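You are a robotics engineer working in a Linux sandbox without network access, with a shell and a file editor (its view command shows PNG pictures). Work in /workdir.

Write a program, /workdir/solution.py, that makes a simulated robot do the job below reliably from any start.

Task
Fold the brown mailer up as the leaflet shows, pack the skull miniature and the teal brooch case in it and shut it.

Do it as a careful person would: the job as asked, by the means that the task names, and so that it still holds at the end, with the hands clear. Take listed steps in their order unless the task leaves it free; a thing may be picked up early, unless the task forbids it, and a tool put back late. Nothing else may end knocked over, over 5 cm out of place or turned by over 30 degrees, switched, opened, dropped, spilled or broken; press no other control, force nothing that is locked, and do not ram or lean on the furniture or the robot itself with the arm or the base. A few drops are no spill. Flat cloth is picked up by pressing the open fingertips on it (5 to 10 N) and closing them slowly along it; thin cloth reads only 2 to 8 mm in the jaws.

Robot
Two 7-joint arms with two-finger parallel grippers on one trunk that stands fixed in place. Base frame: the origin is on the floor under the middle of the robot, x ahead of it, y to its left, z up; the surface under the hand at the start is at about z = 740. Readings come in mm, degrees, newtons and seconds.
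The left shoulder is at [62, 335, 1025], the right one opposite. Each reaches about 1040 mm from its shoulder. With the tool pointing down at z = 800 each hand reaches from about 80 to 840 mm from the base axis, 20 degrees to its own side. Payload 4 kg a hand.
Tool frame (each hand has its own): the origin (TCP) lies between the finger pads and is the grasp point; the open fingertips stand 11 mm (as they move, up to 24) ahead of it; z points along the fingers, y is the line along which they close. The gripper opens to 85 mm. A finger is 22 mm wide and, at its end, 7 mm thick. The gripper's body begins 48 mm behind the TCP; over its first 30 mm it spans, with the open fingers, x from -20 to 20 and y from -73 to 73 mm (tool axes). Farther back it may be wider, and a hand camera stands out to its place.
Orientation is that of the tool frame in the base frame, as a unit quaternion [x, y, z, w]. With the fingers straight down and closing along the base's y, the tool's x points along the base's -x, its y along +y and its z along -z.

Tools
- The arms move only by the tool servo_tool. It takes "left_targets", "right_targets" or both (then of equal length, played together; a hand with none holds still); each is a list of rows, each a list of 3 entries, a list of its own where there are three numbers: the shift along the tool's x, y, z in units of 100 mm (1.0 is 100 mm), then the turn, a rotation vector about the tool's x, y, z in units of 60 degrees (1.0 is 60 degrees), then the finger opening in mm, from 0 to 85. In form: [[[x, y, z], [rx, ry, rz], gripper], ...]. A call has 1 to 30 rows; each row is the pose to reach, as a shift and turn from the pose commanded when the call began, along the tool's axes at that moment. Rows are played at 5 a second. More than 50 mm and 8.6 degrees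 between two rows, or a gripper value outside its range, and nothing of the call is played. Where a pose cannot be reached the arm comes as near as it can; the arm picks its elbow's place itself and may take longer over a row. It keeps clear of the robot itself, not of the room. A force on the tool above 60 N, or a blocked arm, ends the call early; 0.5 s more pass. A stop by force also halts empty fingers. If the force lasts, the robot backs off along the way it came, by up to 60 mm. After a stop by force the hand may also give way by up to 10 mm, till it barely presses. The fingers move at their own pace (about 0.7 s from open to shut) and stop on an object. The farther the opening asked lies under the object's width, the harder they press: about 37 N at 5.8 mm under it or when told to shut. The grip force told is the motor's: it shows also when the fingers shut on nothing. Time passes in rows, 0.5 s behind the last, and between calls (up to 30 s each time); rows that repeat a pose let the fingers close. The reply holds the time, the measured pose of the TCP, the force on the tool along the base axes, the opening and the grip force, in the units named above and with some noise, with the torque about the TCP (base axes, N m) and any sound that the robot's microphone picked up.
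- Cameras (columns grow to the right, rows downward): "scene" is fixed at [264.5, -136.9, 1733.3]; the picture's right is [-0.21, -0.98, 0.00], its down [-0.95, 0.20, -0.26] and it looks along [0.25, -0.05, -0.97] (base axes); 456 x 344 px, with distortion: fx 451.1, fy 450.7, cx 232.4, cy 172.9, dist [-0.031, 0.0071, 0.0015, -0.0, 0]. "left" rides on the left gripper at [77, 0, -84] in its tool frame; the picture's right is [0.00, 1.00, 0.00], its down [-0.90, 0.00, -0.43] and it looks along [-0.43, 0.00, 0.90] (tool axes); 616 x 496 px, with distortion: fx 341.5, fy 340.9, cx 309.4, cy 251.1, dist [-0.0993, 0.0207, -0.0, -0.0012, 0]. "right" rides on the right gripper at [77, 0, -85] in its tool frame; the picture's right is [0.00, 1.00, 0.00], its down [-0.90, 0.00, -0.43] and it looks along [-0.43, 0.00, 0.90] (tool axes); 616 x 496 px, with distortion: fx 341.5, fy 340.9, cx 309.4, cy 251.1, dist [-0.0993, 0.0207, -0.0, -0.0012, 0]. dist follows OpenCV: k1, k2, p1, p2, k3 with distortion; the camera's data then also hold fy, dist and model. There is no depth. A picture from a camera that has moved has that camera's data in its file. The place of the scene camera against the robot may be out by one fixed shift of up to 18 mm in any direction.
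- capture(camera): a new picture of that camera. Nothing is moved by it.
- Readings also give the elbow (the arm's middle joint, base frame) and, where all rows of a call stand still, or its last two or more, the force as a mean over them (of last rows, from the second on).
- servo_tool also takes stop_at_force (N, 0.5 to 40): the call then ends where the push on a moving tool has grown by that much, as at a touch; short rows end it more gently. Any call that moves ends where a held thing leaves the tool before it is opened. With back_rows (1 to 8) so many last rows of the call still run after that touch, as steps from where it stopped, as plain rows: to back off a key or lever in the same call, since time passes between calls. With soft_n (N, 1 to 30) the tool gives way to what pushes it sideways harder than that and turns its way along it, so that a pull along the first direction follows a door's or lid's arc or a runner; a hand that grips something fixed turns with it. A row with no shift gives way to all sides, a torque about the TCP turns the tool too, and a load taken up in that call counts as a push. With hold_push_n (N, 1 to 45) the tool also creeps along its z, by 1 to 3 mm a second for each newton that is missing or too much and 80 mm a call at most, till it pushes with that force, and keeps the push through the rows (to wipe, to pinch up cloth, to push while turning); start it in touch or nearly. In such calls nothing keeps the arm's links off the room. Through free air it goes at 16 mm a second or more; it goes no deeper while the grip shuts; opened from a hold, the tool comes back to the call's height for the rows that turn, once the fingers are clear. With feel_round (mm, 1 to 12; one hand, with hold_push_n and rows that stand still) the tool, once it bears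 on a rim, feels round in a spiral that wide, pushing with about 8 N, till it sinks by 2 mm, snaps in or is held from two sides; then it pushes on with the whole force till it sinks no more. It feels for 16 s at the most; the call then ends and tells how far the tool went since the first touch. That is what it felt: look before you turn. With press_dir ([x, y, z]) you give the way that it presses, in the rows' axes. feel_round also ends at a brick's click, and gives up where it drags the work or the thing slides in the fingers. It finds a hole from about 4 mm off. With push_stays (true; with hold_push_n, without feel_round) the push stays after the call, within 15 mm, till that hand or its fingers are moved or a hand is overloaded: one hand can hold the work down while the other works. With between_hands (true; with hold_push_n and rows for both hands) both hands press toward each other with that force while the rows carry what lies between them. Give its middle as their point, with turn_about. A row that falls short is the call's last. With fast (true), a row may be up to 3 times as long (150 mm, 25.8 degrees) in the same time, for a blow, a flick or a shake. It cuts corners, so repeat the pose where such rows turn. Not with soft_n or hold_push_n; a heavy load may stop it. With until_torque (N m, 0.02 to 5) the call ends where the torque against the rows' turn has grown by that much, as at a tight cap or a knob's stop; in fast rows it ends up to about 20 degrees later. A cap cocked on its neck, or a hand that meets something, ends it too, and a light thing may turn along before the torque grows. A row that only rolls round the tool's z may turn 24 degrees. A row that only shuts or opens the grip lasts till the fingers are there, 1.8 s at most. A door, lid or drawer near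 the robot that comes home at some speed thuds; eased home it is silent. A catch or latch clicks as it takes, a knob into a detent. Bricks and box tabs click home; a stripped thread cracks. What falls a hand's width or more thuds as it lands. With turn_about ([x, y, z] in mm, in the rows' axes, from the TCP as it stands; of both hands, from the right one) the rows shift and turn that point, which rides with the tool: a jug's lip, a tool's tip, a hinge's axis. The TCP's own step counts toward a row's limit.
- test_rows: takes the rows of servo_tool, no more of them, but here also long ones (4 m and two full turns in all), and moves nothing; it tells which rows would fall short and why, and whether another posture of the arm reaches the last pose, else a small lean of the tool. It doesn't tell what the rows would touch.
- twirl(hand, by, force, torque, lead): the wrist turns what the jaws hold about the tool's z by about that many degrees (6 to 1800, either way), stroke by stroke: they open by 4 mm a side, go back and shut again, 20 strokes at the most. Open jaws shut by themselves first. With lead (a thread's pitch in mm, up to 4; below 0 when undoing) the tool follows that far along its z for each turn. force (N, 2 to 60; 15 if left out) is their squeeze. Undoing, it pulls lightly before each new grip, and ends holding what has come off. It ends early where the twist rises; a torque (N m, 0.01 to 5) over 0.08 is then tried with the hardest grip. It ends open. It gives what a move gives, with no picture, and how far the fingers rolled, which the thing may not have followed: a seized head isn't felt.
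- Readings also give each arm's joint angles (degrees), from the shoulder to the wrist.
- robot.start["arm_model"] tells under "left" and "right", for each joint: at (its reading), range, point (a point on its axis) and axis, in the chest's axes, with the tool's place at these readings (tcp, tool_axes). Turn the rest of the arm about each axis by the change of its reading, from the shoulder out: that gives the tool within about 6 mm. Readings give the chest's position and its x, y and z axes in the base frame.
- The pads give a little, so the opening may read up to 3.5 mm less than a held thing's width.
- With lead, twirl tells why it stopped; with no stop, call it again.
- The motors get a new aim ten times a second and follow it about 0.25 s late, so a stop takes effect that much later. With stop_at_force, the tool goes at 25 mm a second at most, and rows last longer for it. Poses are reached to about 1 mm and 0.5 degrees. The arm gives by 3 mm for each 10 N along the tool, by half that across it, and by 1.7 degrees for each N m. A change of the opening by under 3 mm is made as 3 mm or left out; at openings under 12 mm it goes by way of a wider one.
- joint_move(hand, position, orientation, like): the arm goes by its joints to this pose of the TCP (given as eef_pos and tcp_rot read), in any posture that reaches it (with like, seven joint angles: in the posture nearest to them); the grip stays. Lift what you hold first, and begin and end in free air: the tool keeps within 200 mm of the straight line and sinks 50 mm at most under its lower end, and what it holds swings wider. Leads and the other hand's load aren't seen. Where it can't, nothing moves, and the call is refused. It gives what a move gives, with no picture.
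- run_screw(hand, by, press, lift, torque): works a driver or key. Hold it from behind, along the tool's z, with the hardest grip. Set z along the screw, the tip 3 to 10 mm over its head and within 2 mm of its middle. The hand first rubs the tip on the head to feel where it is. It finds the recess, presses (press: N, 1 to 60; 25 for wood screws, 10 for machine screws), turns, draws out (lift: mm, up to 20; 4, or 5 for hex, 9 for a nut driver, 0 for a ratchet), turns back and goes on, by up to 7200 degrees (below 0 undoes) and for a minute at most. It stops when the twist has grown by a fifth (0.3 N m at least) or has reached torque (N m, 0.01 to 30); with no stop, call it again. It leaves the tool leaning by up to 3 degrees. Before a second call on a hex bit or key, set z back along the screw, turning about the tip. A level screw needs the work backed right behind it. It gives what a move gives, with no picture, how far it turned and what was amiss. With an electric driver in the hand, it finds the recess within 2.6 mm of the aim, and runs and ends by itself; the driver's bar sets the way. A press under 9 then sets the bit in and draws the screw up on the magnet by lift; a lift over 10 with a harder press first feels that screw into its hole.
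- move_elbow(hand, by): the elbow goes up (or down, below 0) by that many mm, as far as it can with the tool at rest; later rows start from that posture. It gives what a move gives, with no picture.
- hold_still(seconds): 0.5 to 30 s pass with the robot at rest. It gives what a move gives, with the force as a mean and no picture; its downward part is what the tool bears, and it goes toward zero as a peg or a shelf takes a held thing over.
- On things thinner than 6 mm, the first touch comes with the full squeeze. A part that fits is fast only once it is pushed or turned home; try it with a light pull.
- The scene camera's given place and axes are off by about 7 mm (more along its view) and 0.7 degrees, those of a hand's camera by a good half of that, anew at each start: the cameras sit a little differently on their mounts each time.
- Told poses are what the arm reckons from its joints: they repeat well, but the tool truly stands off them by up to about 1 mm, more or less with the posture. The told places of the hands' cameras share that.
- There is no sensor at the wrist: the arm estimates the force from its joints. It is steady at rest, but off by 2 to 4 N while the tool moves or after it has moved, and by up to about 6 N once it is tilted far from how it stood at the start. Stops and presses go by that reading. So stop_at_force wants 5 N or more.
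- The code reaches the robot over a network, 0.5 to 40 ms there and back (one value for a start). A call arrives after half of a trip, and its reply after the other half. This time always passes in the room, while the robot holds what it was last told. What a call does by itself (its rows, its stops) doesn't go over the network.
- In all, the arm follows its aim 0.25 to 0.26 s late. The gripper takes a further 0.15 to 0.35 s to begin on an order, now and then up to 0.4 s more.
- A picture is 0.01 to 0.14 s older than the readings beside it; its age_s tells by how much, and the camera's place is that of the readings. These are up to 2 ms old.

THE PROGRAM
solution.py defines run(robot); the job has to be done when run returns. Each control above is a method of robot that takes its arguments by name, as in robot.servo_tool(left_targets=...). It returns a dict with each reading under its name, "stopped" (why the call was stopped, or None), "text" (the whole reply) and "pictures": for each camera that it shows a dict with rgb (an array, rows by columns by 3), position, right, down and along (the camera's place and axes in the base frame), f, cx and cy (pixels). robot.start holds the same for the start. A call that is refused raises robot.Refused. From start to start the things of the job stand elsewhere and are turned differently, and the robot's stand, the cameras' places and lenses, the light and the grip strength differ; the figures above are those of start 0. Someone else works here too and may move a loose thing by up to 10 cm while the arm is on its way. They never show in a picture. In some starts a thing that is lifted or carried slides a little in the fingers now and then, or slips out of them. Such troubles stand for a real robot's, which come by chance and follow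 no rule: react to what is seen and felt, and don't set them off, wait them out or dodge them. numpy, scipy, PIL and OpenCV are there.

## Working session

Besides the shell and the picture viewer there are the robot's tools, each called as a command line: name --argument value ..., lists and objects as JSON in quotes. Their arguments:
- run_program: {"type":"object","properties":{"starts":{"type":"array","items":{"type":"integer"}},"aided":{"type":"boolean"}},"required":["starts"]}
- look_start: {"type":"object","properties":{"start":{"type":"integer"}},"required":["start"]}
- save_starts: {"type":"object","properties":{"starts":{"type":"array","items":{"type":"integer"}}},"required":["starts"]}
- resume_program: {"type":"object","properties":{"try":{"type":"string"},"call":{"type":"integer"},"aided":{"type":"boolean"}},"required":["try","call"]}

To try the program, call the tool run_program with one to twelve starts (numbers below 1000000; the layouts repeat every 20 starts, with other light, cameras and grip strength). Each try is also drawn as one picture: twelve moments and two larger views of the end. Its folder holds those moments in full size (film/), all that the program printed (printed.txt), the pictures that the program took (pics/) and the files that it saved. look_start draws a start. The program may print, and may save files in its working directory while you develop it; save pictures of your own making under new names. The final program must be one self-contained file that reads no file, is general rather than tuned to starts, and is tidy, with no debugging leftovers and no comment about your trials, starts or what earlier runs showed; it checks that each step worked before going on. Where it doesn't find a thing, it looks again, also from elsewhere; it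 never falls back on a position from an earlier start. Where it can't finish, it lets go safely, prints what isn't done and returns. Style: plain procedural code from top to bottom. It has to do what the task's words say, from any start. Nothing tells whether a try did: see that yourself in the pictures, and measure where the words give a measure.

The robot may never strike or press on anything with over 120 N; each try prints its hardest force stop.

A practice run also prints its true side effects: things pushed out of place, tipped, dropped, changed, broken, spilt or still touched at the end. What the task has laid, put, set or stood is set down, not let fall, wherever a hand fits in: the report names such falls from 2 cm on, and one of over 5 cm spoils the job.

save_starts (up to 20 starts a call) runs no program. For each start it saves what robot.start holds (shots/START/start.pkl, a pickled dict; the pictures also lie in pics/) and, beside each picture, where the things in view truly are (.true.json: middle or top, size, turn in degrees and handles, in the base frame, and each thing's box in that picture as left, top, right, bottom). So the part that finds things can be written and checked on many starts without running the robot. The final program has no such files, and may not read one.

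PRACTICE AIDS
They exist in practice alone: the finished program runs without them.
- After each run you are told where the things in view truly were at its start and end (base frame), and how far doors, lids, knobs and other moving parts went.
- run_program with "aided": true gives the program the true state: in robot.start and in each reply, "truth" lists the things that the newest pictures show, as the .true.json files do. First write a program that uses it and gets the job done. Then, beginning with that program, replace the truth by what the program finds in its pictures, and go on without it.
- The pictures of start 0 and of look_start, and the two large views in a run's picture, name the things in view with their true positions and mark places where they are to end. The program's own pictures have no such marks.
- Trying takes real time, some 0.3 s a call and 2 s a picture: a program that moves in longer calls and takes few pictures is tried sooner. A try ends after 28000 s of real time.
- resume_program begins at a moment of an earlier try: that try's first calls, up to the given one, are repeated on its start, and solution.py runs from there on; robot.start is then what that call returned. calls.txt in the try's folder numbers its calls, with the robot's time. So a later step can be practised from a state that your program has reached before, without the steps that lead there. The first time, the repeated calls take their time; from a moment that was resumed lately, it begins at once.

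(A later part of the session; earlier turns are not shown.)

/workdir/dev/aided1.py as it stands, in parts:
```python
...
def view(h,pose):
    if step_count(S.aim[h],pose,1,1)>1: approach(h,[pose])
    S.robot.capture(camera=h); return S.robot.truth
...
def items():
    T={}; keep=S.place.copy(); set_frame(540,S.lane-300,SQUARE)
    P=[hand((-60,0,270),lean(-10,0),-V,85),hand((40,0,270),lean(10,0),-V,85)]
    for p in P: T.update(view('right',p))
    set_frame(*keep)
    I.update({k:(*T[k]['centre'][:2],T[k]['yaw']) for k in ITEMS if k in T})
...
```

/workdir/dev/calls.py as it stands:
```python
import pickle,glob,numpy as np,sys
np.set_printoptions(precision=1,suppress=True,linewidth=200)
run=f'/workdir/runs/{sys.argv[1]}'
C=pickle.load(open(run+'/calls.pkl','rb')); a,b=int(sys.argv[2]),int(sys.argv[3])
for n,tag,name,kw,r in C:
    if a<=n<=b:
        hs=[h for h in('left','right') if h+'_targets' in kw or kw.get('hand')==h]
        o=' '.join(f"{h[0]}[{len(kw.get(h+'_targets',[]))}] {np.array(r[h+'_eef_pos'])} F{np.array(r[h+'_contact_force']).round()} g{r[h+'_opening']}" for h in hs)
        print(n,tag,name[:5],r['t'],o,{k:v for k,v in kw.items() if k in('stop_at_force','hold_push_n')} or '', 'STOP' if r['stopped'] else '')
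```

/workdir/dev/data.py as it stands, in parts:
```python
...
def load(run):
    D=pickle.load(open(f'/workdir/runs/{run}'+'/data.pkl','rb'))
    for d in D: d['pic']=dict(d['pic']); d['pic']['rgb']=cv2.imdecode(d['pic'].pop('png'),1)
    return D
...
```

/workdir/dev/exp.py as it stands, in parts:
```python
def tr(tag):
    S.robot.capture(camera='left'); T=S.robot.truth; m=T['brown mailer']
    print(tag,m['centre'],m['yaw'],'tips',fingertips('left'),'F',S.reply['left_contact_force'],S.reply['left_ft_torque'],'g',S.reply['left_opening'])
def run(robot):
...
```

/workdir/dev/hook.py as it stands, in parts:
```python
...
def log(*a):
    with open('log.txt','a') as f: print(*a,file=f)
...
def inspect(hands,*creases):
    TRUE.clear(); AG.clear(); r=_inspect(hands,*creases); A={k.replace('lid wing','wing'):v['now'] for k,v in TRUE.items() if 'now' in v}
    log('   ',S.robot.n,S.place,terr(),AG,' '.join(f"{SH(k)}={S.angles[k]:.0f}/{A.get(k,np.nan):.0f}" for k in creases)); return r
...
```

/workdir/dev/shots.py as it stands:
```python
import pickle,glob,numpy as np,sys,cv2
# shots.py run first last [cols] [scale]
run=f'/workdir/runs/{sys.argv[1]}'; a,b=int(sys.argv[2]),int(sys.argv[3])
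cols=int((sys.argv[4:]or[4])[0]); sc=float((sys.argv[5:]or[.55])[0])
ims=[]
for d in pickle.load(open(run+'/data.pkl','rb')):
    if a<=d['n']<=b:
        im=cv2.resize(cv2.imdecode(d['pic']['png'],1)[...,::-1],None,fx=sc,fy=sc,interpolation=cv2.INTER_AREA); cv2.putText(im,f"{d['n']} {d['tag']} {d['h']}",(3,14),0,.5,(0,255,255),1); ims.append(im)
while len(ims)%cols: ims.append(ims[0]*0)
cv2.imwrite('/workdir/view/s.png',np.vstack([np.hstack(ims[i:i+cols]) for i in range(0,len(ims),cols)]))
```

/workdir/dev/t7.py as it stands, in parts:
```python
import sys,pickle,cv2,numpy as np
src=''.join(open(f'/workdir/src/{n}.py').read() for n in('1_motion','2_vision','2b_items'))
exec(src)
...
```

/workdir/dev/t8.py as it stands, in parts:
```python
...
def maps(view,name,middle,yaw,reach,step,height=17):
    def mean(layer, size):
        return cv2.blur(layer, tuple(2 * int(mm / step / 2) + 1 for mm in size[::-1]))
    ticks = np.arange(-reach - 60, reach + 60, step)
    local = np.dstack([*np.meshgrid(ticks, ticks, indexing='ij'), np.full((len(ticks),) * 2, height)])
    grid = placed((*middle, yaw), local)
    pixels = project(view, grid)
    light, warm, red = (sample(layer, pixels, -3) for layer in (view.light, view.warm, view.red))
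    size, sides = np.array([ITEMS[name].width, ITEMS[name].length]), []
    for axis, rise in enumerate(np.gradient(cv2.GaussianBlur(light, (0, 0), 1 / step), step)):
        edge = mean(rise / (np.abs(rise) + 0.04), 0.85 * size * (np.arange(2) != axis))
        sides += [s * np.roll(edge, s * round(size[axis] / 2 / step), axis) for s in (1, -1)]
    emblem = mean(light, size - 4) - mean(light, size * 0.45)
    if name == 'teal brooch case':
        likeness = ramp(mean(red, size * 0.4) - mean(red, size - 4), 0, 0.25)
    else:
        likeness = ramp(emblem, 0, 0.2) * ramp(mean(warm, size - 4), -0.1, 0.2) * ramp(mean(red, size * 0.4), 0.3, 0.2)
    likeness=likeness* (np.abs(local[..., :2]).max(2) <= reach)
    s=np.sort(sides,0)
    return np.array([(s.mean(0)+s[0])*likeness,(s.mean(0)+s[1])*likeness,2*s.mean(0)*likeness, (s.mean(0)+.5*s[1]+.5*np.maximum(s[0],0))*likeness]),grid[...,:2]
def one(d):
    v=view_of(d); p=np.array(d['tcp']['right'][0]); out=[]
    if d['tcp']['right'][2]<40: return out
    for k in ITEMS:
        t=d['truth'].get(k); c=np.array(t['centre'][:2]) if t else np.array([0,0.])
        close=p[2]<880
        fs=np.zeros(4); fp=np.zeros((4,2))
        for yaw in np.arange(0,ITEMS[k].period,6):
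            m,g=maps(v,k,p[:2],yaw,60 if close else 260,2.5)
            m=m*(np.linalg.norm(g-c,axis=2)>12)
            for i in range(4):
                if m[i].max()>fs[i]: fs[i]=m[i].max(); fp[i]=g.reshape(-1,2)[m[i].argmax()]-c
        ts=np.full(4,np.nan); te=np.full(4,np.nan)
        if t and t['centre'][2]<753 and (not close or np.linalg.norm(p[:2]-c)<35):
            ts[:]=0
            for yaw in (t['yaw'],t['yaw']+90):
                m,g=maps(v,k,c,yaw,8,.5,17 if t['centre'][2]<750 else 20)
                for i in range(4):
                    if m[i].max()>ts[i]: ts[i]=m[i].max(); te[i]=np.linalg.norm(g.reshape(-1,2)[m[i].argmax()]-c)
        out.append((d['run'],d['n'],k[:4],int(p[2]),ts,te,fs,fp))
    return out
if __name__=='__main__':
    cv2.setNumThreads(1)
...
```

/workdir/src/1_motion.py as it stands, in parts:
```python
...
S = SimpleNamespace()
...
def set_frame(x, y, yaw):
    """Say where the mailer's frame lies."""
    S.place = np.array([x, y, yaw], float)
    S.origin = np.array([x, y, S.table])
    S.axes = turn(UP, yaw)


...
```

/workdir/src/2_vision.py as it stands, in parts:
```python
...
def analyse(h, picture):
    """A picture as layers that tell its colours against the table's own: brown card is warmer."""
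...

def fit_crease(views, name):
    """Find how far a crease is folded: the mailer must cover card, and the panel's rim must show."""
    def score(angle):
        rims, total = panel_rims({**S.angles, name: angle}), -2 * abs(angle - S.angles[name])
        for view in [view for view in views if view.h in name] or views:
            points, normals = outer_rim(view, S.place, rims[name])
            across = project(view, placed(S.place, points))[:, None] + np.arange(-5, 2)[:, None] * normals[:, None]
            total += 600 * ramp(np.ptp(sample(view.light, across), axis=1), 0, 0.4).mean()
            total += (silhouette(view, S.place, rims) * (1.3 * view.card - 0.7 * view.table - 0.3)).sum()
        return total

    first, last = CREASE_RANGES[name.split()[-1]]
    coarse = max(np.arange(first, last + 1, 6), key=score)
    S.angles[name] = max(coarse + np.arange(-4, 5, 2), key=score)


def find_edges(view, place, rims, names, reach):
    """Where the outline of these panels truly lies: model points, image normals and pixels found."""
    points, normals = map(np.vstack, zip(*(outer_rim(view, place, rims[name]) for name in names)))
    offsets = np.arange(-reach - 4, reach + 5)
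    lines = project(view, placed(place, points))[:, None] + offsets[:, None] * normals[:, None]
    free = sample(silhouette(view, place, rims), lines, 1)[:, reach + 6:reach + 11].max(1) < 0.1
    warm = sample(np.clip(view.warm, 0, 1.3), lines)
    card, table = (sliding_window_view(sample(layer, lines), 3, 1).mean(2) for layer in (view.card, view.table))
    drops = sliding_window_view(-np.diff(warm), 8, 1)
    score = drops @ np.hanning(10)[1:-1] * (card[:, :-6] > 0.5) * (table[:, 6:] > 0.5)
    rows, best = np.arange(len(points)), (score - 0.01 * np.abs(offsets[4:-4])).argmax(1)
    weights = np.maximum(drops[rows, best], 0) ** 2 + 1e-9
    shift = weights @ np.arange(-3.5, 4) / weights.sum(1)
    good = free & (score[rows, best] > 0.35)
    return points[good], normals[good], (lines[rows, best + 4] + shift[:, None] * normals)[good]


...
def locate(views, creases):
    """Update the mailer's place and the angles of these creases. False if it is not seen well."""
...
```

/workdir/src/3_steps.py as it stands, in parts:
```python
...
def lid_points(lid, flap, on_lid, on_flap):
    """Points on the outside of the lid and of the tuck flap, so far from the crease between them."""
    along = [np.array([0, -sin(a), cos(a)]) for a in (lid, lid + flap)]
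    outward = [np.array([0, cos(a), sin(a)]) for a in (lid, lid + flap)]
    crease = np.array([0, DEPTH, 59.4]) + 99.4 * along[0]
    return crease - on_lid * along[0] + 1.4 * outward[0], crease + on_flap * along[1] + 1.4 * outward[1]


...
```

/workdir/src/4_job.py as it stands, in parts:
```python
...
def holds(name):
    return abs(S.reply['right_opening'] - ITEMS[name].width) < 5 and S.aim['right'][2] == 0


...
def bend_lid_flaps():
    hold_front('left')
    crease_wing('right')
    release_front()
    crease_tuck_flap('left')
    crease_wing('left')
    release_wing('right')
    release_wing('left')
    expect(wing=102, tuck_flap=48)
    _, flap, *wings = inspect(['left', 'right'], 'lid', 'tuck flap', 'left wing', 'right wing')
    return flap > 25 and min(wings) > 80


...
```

```bash
cd /workdir; sed -i 's/axis=2)>12)/axis=2)>40)/' dev/t8.py; python dev/t8.py | grep -A3 "false\|teal\|skul" | grep -v "true\|err"; python - <<'E'
import pickle,numpy as np
np.set_printoptions(precision=2,suppress=True,linewidth=200)
R=pickle.load(open('/tmp/R.pkl','rb'))
for x in sorted(R,key=lambda x:-x[6][2])[:12]: print(x[:4],x[4],x[6],x[7][2].round())
print()
for x in R:
    if x[5][2]>4.5 and x[4][2]>.6: print(x[:4],x[4],x[5])
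E
```

```text
1 teal 148
 [[0.03 0.59 0.69 0.43]
 [0.12 0.68 0.78 0.59]
--
 false 50,95,100
 [[0.3  0.44 0.47 0.36]
 [0.49 0.58 0.62 0.52]
 [0.55 0.74 0.74 0.61]]
1 skul 148
 [[0.34 0.58 0.83 0.49]
 [0.48 0.75 0.95 0.64]
--
 false 50,95,100
 [[0.24 0.41 0.47 0.32]
 [0.69 0.88 0.91 0.76]
 [0.85 0.97 0.99 0.87]]
0 teal 216
 [[0.   0.   0.   0.  ]
 [0.   0.   0.   0.  ]
--
 false 50,95,100
 [[0.5  0.64 0.69 0.54]
 [0.75 0.82 0.85 0.77]
 [0.81 0.88 0.93 0.83]]
0 skul 216
 [[0.   0.   0.   0.  ]
 [0.   0.   0.   0.  ]
--
 false 50,95,100
 [[0.39 0.53 0.74 0.45]
 [0.58 0.76 0.84 0.65]
 [0.67 0.94 0.99 0.76]]
('058_start43', 160, 'skul', 990) [0.08 0.09 0.09 0.08] [0.58 0.94 0.99 0.76] [135. -35.]
('058_start50', 232, 'skul', 786) [nan nan nan nan] [0.85 0.95 0.99 0.87] [-57. 455.]
('058_start41', 42, 'skul', 775) [nan nan nan nan] [0.54 0.79 0.98 0.66] [-38. -56.]
('051_start12', 241, 'skul', 871) [nan nan nan nan] [0.64 0.96 0.97 0.74] [-109.  -86.]
('051_start0', 255, 'skul', 786) [nan nan nan nan] [0.81 0.81 0.96 0.81] [-52.   5.]
('050_start2', 230, 'skul', 786) [nan nan nan nan] [0.73 0.94 0.95 0.78] [ 46. 488.]
('058_start43', 221, 'skul', 786) [nan nan nan nan] [0.72 0.97 0.94 0.81] [-30. 382.]
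('051_start0', 176, 'skul', 990) [0. 0. 0. 0.] [0.67 0.84 0.94 0.75] [115.  -3.]
('051_start7', 227, 'teal', 1030) [0. 0. 0. 0.] [0.56 0.87 0.93 0.69] [ -18. -113.]
('058_start52', 265, 'skul', 786) [nan nan nan nan] [0.77 0.86 0.93 0.82] [ 5. 52.]
('058_start43', 243, 'skul', 785) [nan nan nan nan] [0.68 0.85 0.91 0.76] [ 5. 55.]
('058_start52', 243, 'skul', 787) [nan nan nan nan] [0.71 0.92 0.91 0.75] [-42. 385.]

('049_start10', 36, 'teal', 811) [0.56 0.8  0.91 0.67] [7.91 8.08 8.38 8.08]
('058_start41', 229, 'skul', 1030) [1.27 1.35 1.4  1.31] [4.92 4.92 4.92 4.92]
('058_start41', 207, 'skul', 1030) [1.27 1.39 1.42 1.33] [5.15 4.92 5.15 4.92]
('058_start50', 240, 'teal', 1030) [0.82 1.28 1.23 1.04] [6.5 5.5 5.  6. ]
```

```bash
cd /workdir; sed -i 's/mean(red, size - 4), 0, 0.25)/mean(red, size - 4), 0.12, 0.32)/' dev/t8.py; cp /tmp/R.pkl /tmp/R0.pkl; python dev/t8.py | grep -A16 "teal" | grep -v "^--"; python - <<'E'
import pickle,numpy as np
np.set_printoptions(precision=2,suppress=True,linewidth=200)
R=pickle.load(open('/tmp/R.pkl','rb'));R0=pickle.load(open('/tmp/R0.pkl','rb'))
for x,y in zip(R,R0):
    if x[2]=='teal' and x[4][0]<y[4][0]-.02: print(x[:4],x[4],y[4])
for x in sorted([x for x in R if x[2]=='teal'],key=lambda x:-x[6][0])[:5]: print(x[:4],x[4],x[6],x[7][0].round())
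E
```

```text
1 teal 148
 true pct 0,5,20,50
 [[0.03 0.57 0.69 0.43]
 [0.12 0.68 0.78 0.59]
 [0.69 0.94 0.99 0.8 ]
 [1.24 1.32 1.39 1.29]]
 err 90,100
 [[3.02 3.09 2.69 3.02]
 [7.91 8.08 8.38 8.08]]
 false 50,95,100
 [[0.26 0.42 0.43 0.33]
 [0.48 0.56 0.59 0.5 ]
 [0.51 0.74 0.73 0.6 ]]
1 skul 148
 true pct 0,5,20,50
 [[0.34 0.58 0.83 0.49]
 [0.48 0.75 0.95 0.64]
0 teal 216
 true pct 0,5,20,50
 [[0.   0.   0.   0.  ]
 [0.   0.   0.   0.  ]
 [0.48 0.53 0.51 0.49]
 [1.37 1.43 1.48 1.4 ]]
 err 90,100
 [[3.5  3.54 3.47 3.54]
 [6.5  5.5  8.14 6.  ]]
 false 50,95,100
 [[0.48 0.61 0.65 0.52]
 [0.72 0.78 0.79 0.73]
 [0.79 0.84 0.89 0.79]]
0 skul 216
 true pct 0,5,20,50
 [[0.   0.   0.   0.  ]
 [0.   0.   0.   0.  ]
('049_start10', 144, 'teal', 1030) [0.37 0.4  0.41 0.38] [0.98 1.01 1.02 0.98]
('049_start10', 99, 'teal', 1030) [0. 0. 0. 0.] [0.32 0.32 0.32 0.32]
('049_start10', 42, 'teal', 1029) [0.44 0.47 0.47 0.44] [1.04 1.07 1.08 1.04]
('049_start10', 133, 'teal', 1029) [0. 0. 0. 0.] [0.31 0.32 0.32 0.32]
('049_start10', 59, 'teal', 1029) [0.36 0.38 0.39 0.36] [0.98 1.   1.01 0.98]
('049_start10', 82, 'teal', 1029) [0. 0. 0. 0.] [0.3  0.31 0.31 0.31]
('049_start10', 150, 'teal', 1030) [0. 0. 0. 0.] [0.3 0.3 0.3 0.3]
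('049_start10', 182, 'teal', 1029) [1.22 1.28 1.26 1.23] [1.51 1.55 1.54 1.53]
('049_start3', 27, 'teal', 1030) [0.21 0.23 0.23 0.22] [0.88 0.9  0.91 0.89]
('049_start3', 33, 'teal', 1029) [0.23 0.25 0.26 0.23] [0.84 0.86 0.91 0.85]
('049_start5', 95, 'teal', 1029) [0. 0. 0. 0.] [0.51 0.51 0.52 0.51]
('050_start2', 156, 'teal', 1030) [1.38 1.5  1.5  1.44] [1.42 1.52 1.53 1.47]
('050_start2', 173, 'teal', 990) [0.08 0.15 0.21 0.11] [0.16 0.28 0.33 0.22]
('050_start2', 218, 'teal', 1030) [1.35 1.5  1.5  1.43] [1.42 1.52 1.53 1.47]
('051_start5', 80, 'teal', 1030) [0.05 0.06 0.07 0.05] [0.7  0.71 0.74 0.7 ]
('051_start0', 155, 'teal', 1029) [0.49 0.52 0.51 0.5 ] [1.11 1.13 1.14 1.11]
('051_start0', 221, 'teal', 1030) [0.47 0.5  0.5  0.48] [1.09 1.12 1.13 1.1 ]
('051_start7', 143, 'teal', 1029) [1.39 1.46 1.43 1.4 ] [1.5  1.53 1.53 1.51]
('051_start7', 205, 'teal', 1030) [1.37 1.44 1.41 1.39] [1.51 1.51 1.53 1.51]
('058_start46', 158, 'teal', 1029) [0. 0. 0. 0.] [0.49 0.5  0.51 0.49]
('058_start50', 27, 'teal', 1029) [0.2  0.22 0.23 0.21] [0.86 0.89 0.89 0.87]
('058_start52', 165, 'teal', 1029) [0.44 0.46 0.46 0.44] [1.08 1.09 1.1  1.08]
('049_start8', 191, 'teal', 1030) [1.28 1.34 1.42 1.31] [0.79 0.79 0.85 0.79] [-231.  168.]
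('058_start54', 187, 'teal', 1030) [1.52 1.54 1.58 1.53] [0.75 0.81 0.81 0.78] [-192.  370.]
('050_start2', 216, 'teal', 1030) [1.56 1.59 1.59 1.57] [0.75 0.81 0.84 0.78] [-146.  262.]
('049_start3', 33, 'teal', 1029) [0.23 0.25 0.26 0.23] [0.74 0.78 0.81 0.75] [-97.  54.]
('050_start2', 156, 'teal', 1030) [1.38 1.5  1.5  1.44] [0.74 0.79 0.79 0.75] [-135.  140.]
```

```bash
cd /workdir; sed -n '/bend the flaps/,$p' runs/058_start41/log.txt; python dev/shots.py 058_start41 272 277 2 1
```

```text
== bend the flaps of the lid call 249 t 492.4 clock 1165
    276 [514.6  17.  -90. ] [ 1.6  1.  -0. ] [234, 230] L=-2/-0 TF=50/48 LW=100/99 RW=50/104
  FAILED 276
    303 [524.5  25.1 -88.4] [   3.5 -146.9    0.6] [34, 12] L=24/-1 TF=-2/51 LW=58/103 RW=102/103
  FAILED 303
    331 [467.8 150.7 -75.8] [17.8  4.7  0.2] [20, 44] L=52/2 TF=40/46 LW=86/102 RW=104/103
== shut the lid call 331 t 703.6 clock 1625
    340 [450.7 148.1 -75.6] [0.7 1.1 0.4] [27, 15, 56, 19] 
    354 [451.7 143.9 -76.1] [0.7 0.9 0.9] [129, 131] L=86/80 TF=96/98
end t 757.8 clock 1751
```

View /workdir/view/s.png

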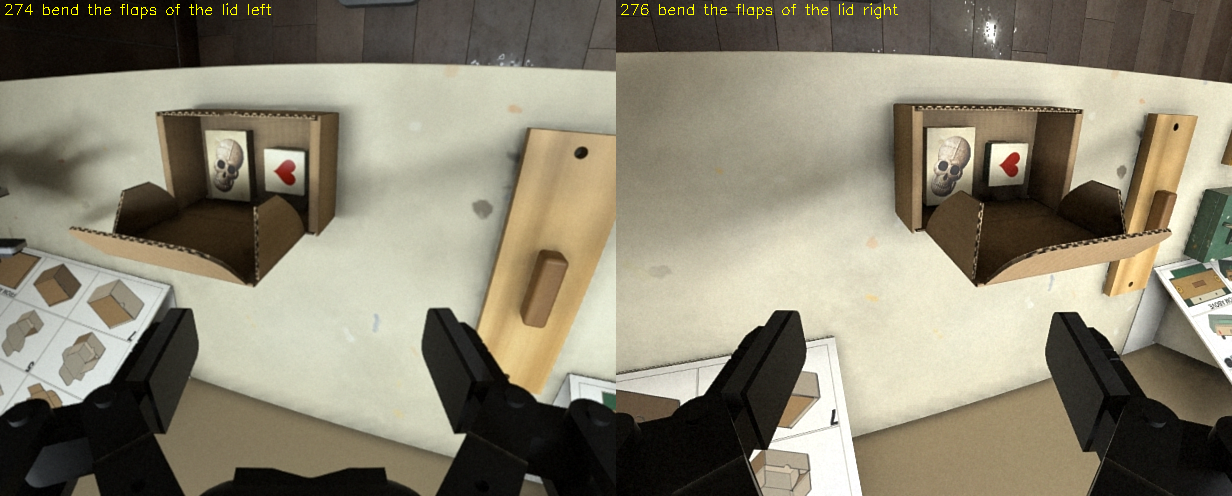

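```bash
cd /workdir; cat > dev/t9.py <<'E'
import sys,pickle,cv2,glob,numpy as np
src=''.join(open(f'/workdir/src/{n}.py').read() for n in('1_motion','2_vision','2b_items'))
exec(src)
np.set_printoptions(precision=1,suppress=True,linewidth=200)
def view_of(d):
    S.table=740.; S.mount=d['mount']; S.tints={d['h']:list(d['tints'])}
    pic=dict(d['pic']); pic['rgb']=cv2.imdecode(pic.pop('png'),1)
    return analyse(d['h'],pic)
def pairs(tag):
    for f in sorted(glob.glob('/workdir/runs/05*/data.pkl')+glob.glob('/workdir/runs/049*/data.pkl')+glob.glob('/workdir/runs/06*/data.pkl')):
        D=[d for d in pickle.load(open(f,'rb')) if tag in d['tag'] and 'tints' in d and d['truth']]
        for a,b in zip(D,D[1:]):
            if a['h']=='left' and b['h']=='right' and b['n']-a['n']<6: yield f.split('/')[-2],a,b
def truth(*ds):
    T={}; [T.update(d['truth']) for d in ds]
    return T,{k.replace('lid wing','wing'):v['now'] for k,v in T.items() if 'now' in v}
if __name__=='__main__':
  for run,a,b in pairs('bend'):
    views=[view_of(a),view_of(b)]; T,A=truth(a,b); out=[]
    for both in(0,1):
        set_frame(*a['place']); S.angles=dict(a['angles'])
        if both:
            for v in views: v.h=type('H',(str,),{})(v.h)
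            fc=fit_crease; 
            exec(src[src.index('def fit_crease'):src.index('def find_edges')].replace('[view for view in views if view.h in name] or views','views'))
        cr=('lid','tuck flap','left wing','right wing'); locate(views,cr); out.append([int(S.angles[c]) for c in cr])
        if both: fit_crease=fc
    C=[c for c in pickle.load(open(f'/workdir/runs/{run}/calls.pkl','rb')) if 'bend' in c[1] and c[0]<a['n']]
    op=[(c[4]['left_opening'],c[4]['right_opening']) for c in C[-7:]]
    print(run,a['n'],*out,[round(A.get(c,-1)) for c in cr],min(op,key=sum))
E
python dev/t9.py
```

```text
050_start2 284 [-4, 50, 98, 102] [-4, 50, 100, 104] [-1, 48, 99, 103] (8.4, 7.6)
051_start0 286 [-2, 46, 102, 104] [-2, 46, 54, 106] [-1, 48, 99, 103] (8.4, 8.0)
051_start7 270 [-2, 44, 102, 110] [-2, 44, 102, 110] [0, 48, 100, 104] (8.7, 7.2)
058_start41 274 [-2, 50, 100, 50] [-2, 48, 102, 106] [0, 48, 99, 104] (7.9, 7.6)
058_start41 301 [24, -2, 58, 102] [32, 112, 90, 136] [-1, 51, 103, 103] (9.6, 6.3)
058_start41 329 [52, 40, 86, 104] [52, 40, 86, -4] [2, 46, 102, 103] (0.0, 0.0)
058_start43 275 [-4, 50, 98, 106] [-4, 50, 98, 104] [-1, 47, 100, 104] (8.5, 7.5)
058_start46 292 [-2, 48, 102, 104] [-2, 48, 100, 104] [-1, 48, 99, 104] (8.0, 8.0)
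058_start50 285 [-4, 52, 98, 104] [-4, 52, 100, 110] [-1, 48, 99, 103] (9.3, 7.2)
058_start52 296 [-2, 48, 100, 104] [-2, 48, 100, 106] [-1, 50, 99, 104] (8.5, 7.5)
```

```bash
cd /workdir; python dev/calls.py 058_start41 262 303 | cut -c1-190
```

```text
262 bend the flaps of the lid servo 529.8 l[14] [531.2  47.4 920.6] F[4. 1. 4.] g0.0  
263 bend the flaps of the lid servo 530.9 l[3] [ 493.7   77.4 1006.3] F[ 1. -1. -4.] g0.0  
264 bend the flaps of the lid servo 533.0 l[6] [449.7 265.7 992.1] F[ 2. -2. -3.] g0.0  
265 bend the flaps of the lid joint 538.4 l[0] [ 452.7   12.4 1204.5] F[ 1. -1. -4.] g0.0  
266 bend the flaps of the lid servo 541.8 l[11] [611.1 232.3 886.3] F[ 3. -1. -4.] g30.0  
267 bend the flaps of the lid servo 544.1 l[5] [596.4 142.4 866.5] F[ 1. -1. -4.] g29.7  
268 bend the flaps of the lid servo 549.3 l[23] [562.8  79.9 866.1] F[ 2.  2. -4.] g7.9  
269 bend the flaps of the lid servo 551.0 r[6] [551.4 -87.  865.7] F[-4.  1.  0.] g47.9  
270 bend the flaps of the lid servo 552.3 r[4] [ 552.7 -201.7  907.3] F[-5. -1.  1.] g47.9  
271 bend the flaps of the lid servo 554.8 l[6] [550.4 123.7 865.1] F[ 0. -0. -4.] g47.9  
272 bend the flaps of the lid servo 556.1 l[4] [549.2 239.5 906.5] F[ 0. -1. -4.] g47.9  
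273 bend the flaps of the lid servo 560.0 l[16] [522.4 162.5 990.8] F[ 0.  0. -2.] g85.1  
275 bend the flaps of the lid servo 563.9 r[16] [ 523.9 -124.2  990.7] F[-0.  1.  0.] g84.8  
277 bend the flaps of the lid servo 566.7 l[3] [ 450.3  201.6 1009. ] F[ 1. -0. -2.] g85.1  
278 bend the flaps of the lid joint 572.1 l[0] [449.5 243.4 996.6] F[ 2. -1. -3.] g85.1  
279 bend the flaps of the lid servo 574.2 l[8] [458.7  81.2 842.7] F[ 0. -1. -3.] g35.6  
280 bend the flaps of the lid servo 575.4 l[3] [463.4  72.1 787.1] F[-0. -1. -3.] g35.6  
281 bend the flaps of the lid servo 576.7 l[4] [463.5  71.7 789. ] F[ 2. -1. -1.] g2.6  
282 bend the flaps of the lid servo 580.7 r[17] [ 613.7 -196.5  886. ] F[-4. -0.  2.] g30.4  
283 bend the flaps of the lid servo 582.4 r[5] [ 599.  -106.   867.1] F[-2. -1.  2.] g30.4  
284 bend the flaps of the lid servo 587.6 r[23] [567.3 -45.3 866.7] F[ 0. -6.  2.] g7.3  
285 bend the flaps of the lid servo 589.4 l[2] [462.9  71.7 788.5] F[ 0. -2. -3.] g30.0  
286 bend the flaps of the lid servo 591.3 l[6] [442.4 192.1 938.5] F[ 0. -0. -3.] g30.0  
287 bend the flaps of the lid servo 594.8 l[15] [ 567.2   84.9 1022.8] F[ 0. -1. -3.] g0.0  
288 bend the flaps of the lid servo 596.4 l[5] [587.3  44.6 953.2] F[-0. -1. -3.] g0.0  
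289 bend the flaps of the lid servo 599.7 l[14] [531.7  45.  918.2] F[2. 0. 1.] g0.0  
290 bend the flaps of the lid servo 601.0 l[3] [ 495.9   75.4 1005.4] F[ 0.  1. -4.] g0.0  
291 bend the flaps of the lid servo 603.1 l[6] [449.4 265.4 992.7] F[-1. -0. -3.] g0.0  
292 bend the flaps of the lid joint 608.0 l[0] [ 450.9   12.8 1204.2] F[ 1. -0. -4.] g0.0  
293 bend the flaps of the lid servo 610.8 l[11] [613.9 230.3 886.4] F[ 0. -1. -4.] g29.7  
294 bend the flaps of the lid servo 612.3 l[5] [599.2 139.3 865.9] F[ 2. -0. -4.] g29.7  
295 bend the flaps of the lid servo 617.4 l[23] [564.4  76.5 866.4] F[ 2.  1. -5.] g9.6  
296 bend the flaps of the lid servo 619.1 r[6] [552.7 -88.8 865.3] F[-4.  2. -0.] g48.5  
297 bend the flaps of the lid servo 621.2 r[4] [ 552.7 -203.4  906.2] F[-5. -0.  2.] g48.5  
298 bend the flaps of the lid servo 623.0 l[6] [552.5 122.6 865.4] F[ 2.  0. -4.] g47.2  
299 bend the flaps of the lid servo 624.4 l[4] [552.7 237.7 906.9] F[ 0. -2. -4.] g46.9  
300 bend the flaps of the lid servo 628.3 l[16] [524.9 160.9 990.6] F[ 1. -0. -2.] g85.1  
302 bend the flaps of the lid servo 632.9 r[16] [ 524.9 -126.9  990.4] F[-2.  1. -1.] g85.1  
```

```bash
cd /workdir; grep -h -A3 "== shut" runs/05[0-8]*/log.txt | grep "L="; python dev/shots.py 058_start41 350 356 2 1; python - <<'E'
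import re,glob,collections
R=collections.defaultdict(list)
for f in glob.glob('/workdir/runs/05[0-8]*/log.txt'):
    tag=''
    for l in open(f):
        if l.startswith('=='): tag=l[3:].split(' call')[0]; k=0
        m=re.match(r'\s+(\d+) \[.*?\] \[(.*?)\] \[([\d, ]+)\]',l)
        if m:
            e=[abs(float(x)) for x in m.group(2).split()]; R[tag].append((max(map(int,m.group(3).split(','))),round(max(e[:2]),1),e[2]))
for t,v in R.items(): print(t,len(v),sorted(v)[:5],'worst',sorted(v,key=lambda x:-x[1])[:3])
E
```

```text
    306 [513.3  80.8 -92.1] [ 1.3 -1.2 -0.1] [186, 189] L=90/91 TF=90/88
    309 [517.8  20.3 -91.3] [1.8 1.3 0.7] [246, 245] L=90/92 TF=88/88
    293 [529.1  66.4 -86.2] [ 2.1 -0.6 -0.2] [120, 120] L=74/76 TF=104/101
    354 [451.7 143.9 -76.1] [0.7 0.9 0.9] [129, 131] L=86/80 TF=96/98
    298 [515.   17.  -94.1] [ 0.   0.  -0.1] [216, 221] L=88/92 TF=88/88
    315 [517.3 -39.5 -91.7] [ 2.3 -0.5 -0.7] [152, 150] L=90/91 TF=84/88
    308 [508.8  66.2 -92.4] [-0.2 -0.8 -0.4] [161, 159] L=90/91 TF=86/89
    319 [512.5  65.9 -93.6] [ 0.5 -0.1  0.4] [213, 219] L=90/91 TF=86/88
lock the right side 18 [(53, 4.0, 0.3), (61, 5.4, 0.3), (68, 1.7, 0.3), (71, 1.8, 0.1), (75, 1.0, 0.7)] worst [(61, 5.4, 0.3), (53, 4.0, 0.3), (96, 3.2, 0.6)]
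lock the left side 15 [(103, 4.7, 0.1), (114, 4.5, 0.3), (118, 1.8, 0.5), (119, 4.4, 0.6), (150, 0.9, 0.5)] worst [(103, 4.7, 0.1), (114, 4.5, 0.3), (119, 4.4, 0.6)]
fold the back wall 77 [(30, 11.3, 0.0), (31, 8.3, 0.6), (31, 10.8, 0.4), (32, 13.0, 0.7), (34, 10.7, 1.0)] worst [(32, 13.0, 0.7), (34, 11.4, 0.7), (30, 11.3, 0.0)]
fold the front wall 12 [(103, 0.2, 0.5), (114, 1.1, 0.0), (123, 0.9, 0.1), (154, 1.0, 0.0), (159, 0.3, 0.3)] worst [(226, 1.3, 0.3), (114, 1.1, 0.0), (154, 1.0, 0.0)]
draw the mailer from the edge 12 [(65, 2.2, 0.3), (67, 1.3, 0.2), (68, 1.3, 0.2), (86, 0.9, 0.3), (92, 2.2, 0.1)] worst [(92, 2.5, 0.2), (97, 2.3, 0.1), (65, 2.2, 0.3)]
fold the left ears 12 [(61, 3.6, 0.8), (72, 2.0, 0.1), (82, 1.0, 0.3), (82, 1.8, 0.1), (100, 2.5, 0.1)] worst [(61, 3.6, 0.8), (128, 3.3, 0.4), (100, 2.9, 0.2)]
fold the right ears 24 [(60, 3.8, 2.2), (69, 0.7, 0.5), (75, 4.8, 1.1), (77, 2.0, 1.1), (84, 0.9, 0.1)] worst [(75, 4.8, 1.1), (60, 3.8, 2.2), (87, 2.2, 0.1)]
stand the back wall upright 12 [(67, 3.4, 2.1), (74, 5.3, 1.3), (80, 1.7, 1.0), (87, 1.1, 0.1), (90, 0.3, 0.0)] worst [(74, 5.3, 1.3), (67, 3.4, 2.1), (128, 3.1, 0.7)]
bend the flaps of the lid 10 [(34, 146.9, 0.6), (44, 17.8, 0.2), (159, 0.4, 0.2), (163, 2.2, 0.2), (174, 1.3, 0.0)] worst [(34, 146.9, 0.6), (44, 17.8, 0.2), (190, 2.2, 0.5)]
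shut the lid 18 [(56, 1.1, 0.4), (66, 3.2, 0.5), (80, 2.7, 0.2), (90, 2.7, 0.1), (103, 1.4, 0.0)] worst [(66, 3.2, 0.5), (134, 2.8, 0.1), (90, 2.7, 0.1)]
make room for the mailer 2 [(225, 1.4, 0.1), (227, 1.4, 0.0)] worst [(227, 1.4, 0.0), (225, 1.4, 0.1)]
```

View /workdir/view/s.png

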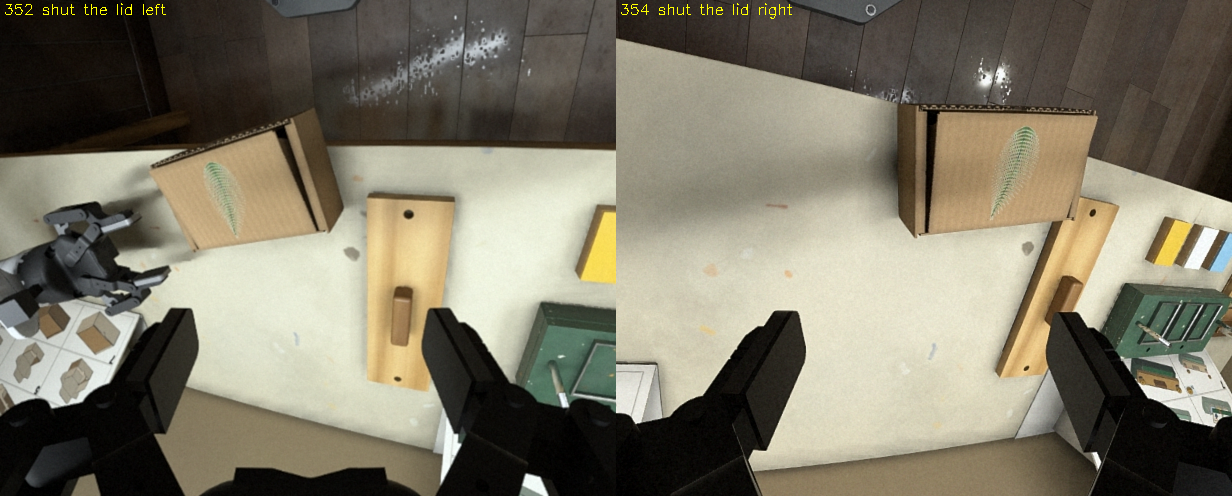

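```bash
cd /workdir; grep -l "L=74/76" runs/*/log.txt; sed -n '/lock the left/,$p' runs/051_start7/log.txt | cut -c1-170; grep -H "\[30,\|\[31,\|\[32,\| 30\]\| 31\]\| 32\]" runs/05*/log.txt | cut -c1-150 | head -20
```

```text
runs/051_start7/log.txt
== lock the left side call 179 t 388.5 clock 763
  ! 192 ['heard: click']
    201 [525.8  60.8 -85.5] [ 1.8 -0.2  0.5] [63, 118] LOW=90/90
== pack the teal brooch case call 201 t 435.3 clock 882
      205 skull 260 1.38 1.36 [ 570.3 -259.6  143. ] [-0.7  1.4  0. ]
      205 teal  260 1.36 1.51 [ 495. -343.    0.] [1. 1. 1.]
      208 teal  20 1.33 [ 493.5 -343.5    0. ] [-0.5  0.5  1. ]
      210 teal  20 0.97 [ 493.  -343.5   -1. ] [-1.   0.5  0. ]
      picked 214 True 44.7
      in hand 217 [-2.  -1.  20.9] tilt 12 yaw 94.0
      223 skull 55 0.48 None ([571.0, -261.0, 748.0], 143.0)
      223 skull 55 0.51 None ([571.0, -261.0, 748.0], 143.0)
      223 teal  55 1.68 [526.6  92.    5. ] [-1.4  0.   1. ]
== pack the skull miniature call 223 t 463.3 clock 923
      227 skull 260 1.37 1.44 [ 570.2 -260.8  143. ] [-0.8  0.2  0. ]
      230 skull 20 1.27 [ 570.9 -260.7  143. ] [-0.1  0.3  0. ]
      232 skull 20 1.09 [ 569.9 -261.2  143. ] [-1.1 -0.2  0. ]
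      picked 236 True 49.9
      in hand 239 [-1.3 -0.8 20.1] tilt 14 yaw 94.0
      245 skull 55 1.73 [533.8  32.5  95. ] [-0.2  0.5  0. ]
      245 teal  55 1.67 [527.8  90.1   4. ] [-1.2  0.1  0. ]
== bend the flaps of the lid call 245 t 490.2 clock 965
    272 [528.2  64.4 -86.2] [ 2.2 -0.6 -0.2] [175, 177] L=-2/-0 TF=44/48 LW=102/100 RW=110/104
== shut the lid call 272 t 562.0 clock 1160
    279 [528.7  65.2 -85.8] [ 2.7 -0.8  0.2] [78, 80] 
    293 [529.1  66.4 -86.2] [ 2.1 -0.6 -0.2] [120, 120] L=74/76 TF=104/101
  FAILED 293
    300 [530.2  66.2 -85.5] [ 3.2 -0.8  0.5] [66, 66] 
    310 [529.8  67.7 -86.1] [ 2.8 -0.3 -0.1] [134, 133] L=88/84 TF=90/95
end t 652.8 clock 1337
runs/050_start0/log.txt:    114 [464.2  24.4 -89.6] [-10.8   7.4   0.4] [31, 31] 
runs/050_start12/log.txt:    168 [462.7  77.6 -90.6] [-8.3  7.6 -0.6] [31, 31] 
runs/050_start5/log.txt:    192 [464.7  71.5 -90. ] [-11.3   5.5  -0. ] [30, 30] 
runs/050_start5/log.txt:    222 [474.   62.6 -87.7] [-13.    4.6  -0.7] [32, 32] 
```

```bash
cd /workdir; cut -c1-220 runs/058_start54/log.txt
```

```text
== find the mailer call 0 t 0.0 clock 0
    [578.2 -42.4 -56.3] [-0.8  0.6 -0.3] [2245] edge 414.0 lane -34.0
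== make room for the mailer call 23 t 36.0 clock 71
      27 teal  260 1.37 1.33 [ 630.3 -296.5   34. ] [-2.7  1.5  0. ]
      27 skull 260 1.30 0.43 [ 510.9 -282.5  176. ] [-0.1  1.5  0. ]
      34 skull 20 1.33 [ 510.7 -284.   176. ] [-0.3 -0.   0. ]
      36 skull 20 1.12 [ 510.7 -284.5  176. ] [-0.3 -0.5  0. ]
      picked 40 True 49.9
      in hand 42 [-0.9 -0.3 20.1] tilt 0 yaw 90.0
      49 teal  260 1.34 1.32 [ 630.2 -296.    34. ] [-2.8  2.   0. ]
      49 skull 260 1.43 1.54 [ 525. -379.   90.] [0. 1. 0.]
      52 teal  20 1.43 [ 631.2 -297.7   33. ] [-1.8  0.3 -1. ]
      54 teal  20 1.27 [ 631.5 -298.1   33. ] [-1.5 -0.1 -1. ]
      picked 58 True 44.9
      in hand 60 [-1.6  0.2 19.9] tilt 0 yaw 90.0
      67 teal  260 1.36 1.42 [ 579.5 -477.5    0. ] [-1.5  2.5  0. ]
      67 skull 260 1.43 1.56 [ 525. -379.   90.] [0. 1. 0.]
== fold the back wall call 67 t 95.0 clock 177
    79 [534.1 -23.1 -90.9] [-0.9 -0.1  0.1] [195, 195] 
    90 [459.2 -33.9 -90.3] [-0.8  0.1 -0.3] [118, 118] 
  ! 98 ["right hand out of reach, approached as far as the arm can: row 4 (row 4: the arm would meet the robot's body; short by 10.0 mm and 2.0 degrees)"]
  TROUBLE 98 a pose is out of reach
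    106 [462.2 -35.  -90.2] [-0.8 -0.  -0.2] [119, 119] 
    130 [468.6 -46.1 -87.3] [-0.4  0.9 -0.3] [50, 49] BW=42/41
    138 [468.3 -46.4 -87.3] [-0.7  0.6 -0.3] [43, 43] BW=106/93
== fold the front wall call 138 t 254.0 clock 546
    162 [470.1 -46.7 -86.3] [ 0.1  0.3 -0.3] [157, 159] FW=84/88 BW=90/90
== draw the mailer from the edge call 162 t 309.0 clock 684
    171 [506.2 -34.7 -90.2] [ 0.2  1.3 -0.2] [68, 68] 
== fold the left ears call 171 t 324.4 clock 710
    183 [509.6 -33.6 -89.2] [3.6 1.4 0.8] [61, 61] BW=88/86 LFE=80/88 LBE=62/nan
== fold the right ears call 183 t 358.2 clock 829
      189 teal  260 1.52 1.43 [ 579.5 -476.5    0. ] [-1.5  3.5  0. ]
      189 skull 260 1.58 0.93 [ 524.5 -378.5   90. ] [-0.5  1.5  0. ]
    191 [505.3 -35.9 -90.5] [-0.7  0.1 -0.5] [69, 69] 
    206 [509.8 -36.9 -92.2] [ 3.8 -0.9 -2.2] [60, 60] BW=82/80 RFE=86/87 RBE=86/82
== stand the back wall upright call 206 t 411.1 clock 963
    212 [509.4 -36.9 -92.1] [ 3.4 -0.9 -2.1] [67, 67] BW=94/91
== lock the right side call 212 t 423.1 clock 1007
  ! 220 ['heard: click']
    227 [509.  -34.9 -90.3] [ 4.   1.1 -0.3] [53, 53] ROW=90/nan
== lock the left side call 227 t 456.0 clock 1123
    257 [513.4 -36.2 -90.6] [ 4.4  0.8 -0.6] [119, 119] LOW=-4/nan
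  FAILED 257
    285 [517.5 -36.6 -90.7] [4.5 0.4 0.3] [113, 114] LOW=-4/nan
  FAILED 285
    313 [521.7 -37.3 -90.9] [4.7 0.7 0.1] [103, 103] LOW=-4/nan
  FAILED 313
end t 637.2 clock 1587
```

```bash
cd /workdir; python dev/calls.py 051_start7 272 310 | cut -c1-190; python dev/calls.py 058_start46 293 315 | cut -c1-190; python dev/shots.py 051_start7 278 310 3 .8
```

```text
273 shut the lid servo 568.1 r[17] [ 541.1 -123.4  904.8] F[2. 4. 2.] g59.2  
274 shut the lid servo 569.2 r[3] [534.8 -33.8 849.4] F[3. 3. 2.] g59.2  
275 shut the lid servo 570.1 r[2] [534.8 -34.2 822. ] F[3. 4. 3.] g59.2  
276 shut the lid servo 572.1 r[8] [535.  -33.8 814.4] F[3. 3. 3.] g59.2 {'stop_at_force': 6} STOP
277 shut the lid servo 573.7 r[5] [535.6 -33.3 813.5] F[-2. -1. 23.] g60.9 {'hold_push_n': 22} 
278 shut the lid servo 574.8 l[3] [528.  208.4 990.6] F[-2. -1.  1.] g85.3  
280 shut the lid servo 576.5 l[3] [ 456.2  264.6 1008.7] F[ 0. -0.  0.] g85.3  
281 shut the lid joint 580.0 l[0] [ 707.4  287.9 1149.5] F[-0. -2.  1.] g85.3  
282 shut the lid joint 583.4 l[0] [ 665.8  495.4 1116.2] F[ 0. -0.  0.] g85.3  
283 shut the lid joint 586.8 l[0] [450.1 369.2 989.7] F[ 0. -0. -0.] g85.3  
284 shut the lid servo 589.1 l[8] [593.8  69.2 972.2] F[-1. -1. -1.] g46.4  
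285 shut the lid servo 595.6 l[26] [505.6  62.8 888.5] F[-1.  1.  2.] g55.7  
286 shut the lid servo 602.1 l[30] [483.7  61.5 827.7] F[ 3.  4. 11.] g59.7  
287 shut the lid servo 603.4 l[1] [485.4  61.7 825.7] F[ 5.  4. 12.] g59.7  
288 shut the lid servo 605.2 l[3] [478.6  60.8 916.9] F[ 0.  1. -0.] g56.3  
289 shut the lid servo 606.1 r[2] [535.9 -53.2 842. ] F[3. 4. 0.] g59.2  
290 shut the lid servo 609.3 l[13] [528.7 208.7 990.9] F[ 0. -0. -0.] g85.3  
292 shut the lid servo 613.5 r[18] [548.4 -74.3 980. ] F[0. 2. 1.] g83.2  
294 shut the lid servo 618.4 r[17] [ 541.2 -120.2  895.6] F[2. 3. 1.] g60.3  
295 shut the lid servo 620.3 r[3] [535.2 -32.7 840. ] F[4. 3. 0.] g60.3  
296 shut the lid servo 621.2 r[2] [536.  -33.3 814.2] F[2. 2. 6.] g60.3  
297 shut the lid servo 622.5 r[8] [536.1 -33.4 814.3] F[3. 3. 4.] g60.3 {'stop_at_force': 6} STOP
298 shut the lid servo 624.1 r[5] [536.2 -33.4 813.2] F[ 1.  0. 23.] g61.2 {'hold_push_n': 22} 
299 shut the lid servo 625.2 l[3] [528.9 210.5 990.2] F[-0. -0.  1.] g85.3  
301 shut the lid servo 628.5 l[12] [595.   71.3 972. ] F[ 0. -1.  0.] g46.4  
302 shut the lid servo 634.2 l[26] [507.1  63.9 888.3] F[-0.  1.  0.] g46.1  
303 shut the lid servo 640.7 l[30] [484.3  63.2 826.3] F[2. 3. 9.] g58.9  
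304 shut the lid servo 642.3 l[1] [484.7  63.  823.6] F[ 3.  2. 10.] g59.2  
305 shut the lid servo 643.5 l[3] [480.   62.3 917.1] F[-1.  1. -0.] g56.3  
306 shut the lid servo 645.2 r[2] [536.4 -51.8 841.5] F[2. 4. 0.] g60.3  
307 shut the lid servo 648.4 l[13] [529.2 211.2 990.5] F[-0. -0.  1.] g85.3  
309 shut the lid servo 652.8 r[18] [550.6 -71.4 979.9] F[1. 2. 1.] g83.2  
293 bend the flaps of the lid servo 590.7 r[16] [ 524.4 -178.3  990.6] F[-1.  1. -1.] g84.8  
295 shut the lid servo 596.3 r[17] [ 513.  -225.5  905.1] F[-1.  3.  2.] g60.0  
296 shut the lid servo 597.5 r[3] [ 514.2 -134.6  850.2] F[-0.  3.  2.] g60.0  
297 shut the lid servo 598.5 r[2] [ 514.5 -134.8  821.3] F[-1.  2.  3.] g60.0  
298 shut the lid servo 600.5 r[8] [ 514.5 -134.6  814.8] F[-2.  4.  3.] g60.0 {'stop_at_force': 6} STOP
299 shut the lid servo 602.0 r[5] [ 514.7 -134.   813.9] F[-4.  2. 23.] g60.5 {'hold_push_n': 22} 
300 shut the lid servo 603.1 l[3] [528.5 107.4 990.5] F[-1. -1.  1.] g85.1  
302 shut the lid servo 605.6 l[3] [ 448.1  149.7 1008.5] F[-2.  1.  0.] g85.1  
303 shut the lid joint 608.9 l[0] [ 689.3  121.5 1152.5] F[-2.  0.  2.] g85.1  
304 shut the lid joint 612.2 l[0] [ 692.2  323.7 1117.2] F[-3.  1.  1.] g85.1  
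305 shut the lid joint 615.5 l[0] [450.3 256.2 990. ] F[-2.  1. -1.] g85.1  
306 shut the lid servo 617.7 l[8] [581.8 -38.5 972.3] F[-2.  1. -0.] g46.4  
307 shut the lid servo 623.5 l[26] [493.6 -36.8 889. ] F[-0.  1.  2.] g46.4  
308 shut the lid servo 630.0 l[30] [467.5 -36.4 820.7] F[1. 1. 3.] g56.3  
309 shut the lid servo 630.7 l[1] [467.6 -36.2 817.5] F[ 1. -0.  1.] g56.3  
310 shut the lid servo 632.0 l[3] [467.2 -36.7 917.4] F[-1. -1. -0.] g56.0  
311 shut the lid servo 632.9 r[2] [ 514.  -155.   843.9] F[0. 4. 1.] g60.0  
312 shut the lid servo 636.8 l[13] [528.3 106.7 990.3] F[-2.  1. -0.] g85.1  
314 shut the lid servo 641.1 r[18] [ 524.6 -178.4  981.5] F[1. 1. 0.] g84.0  
```

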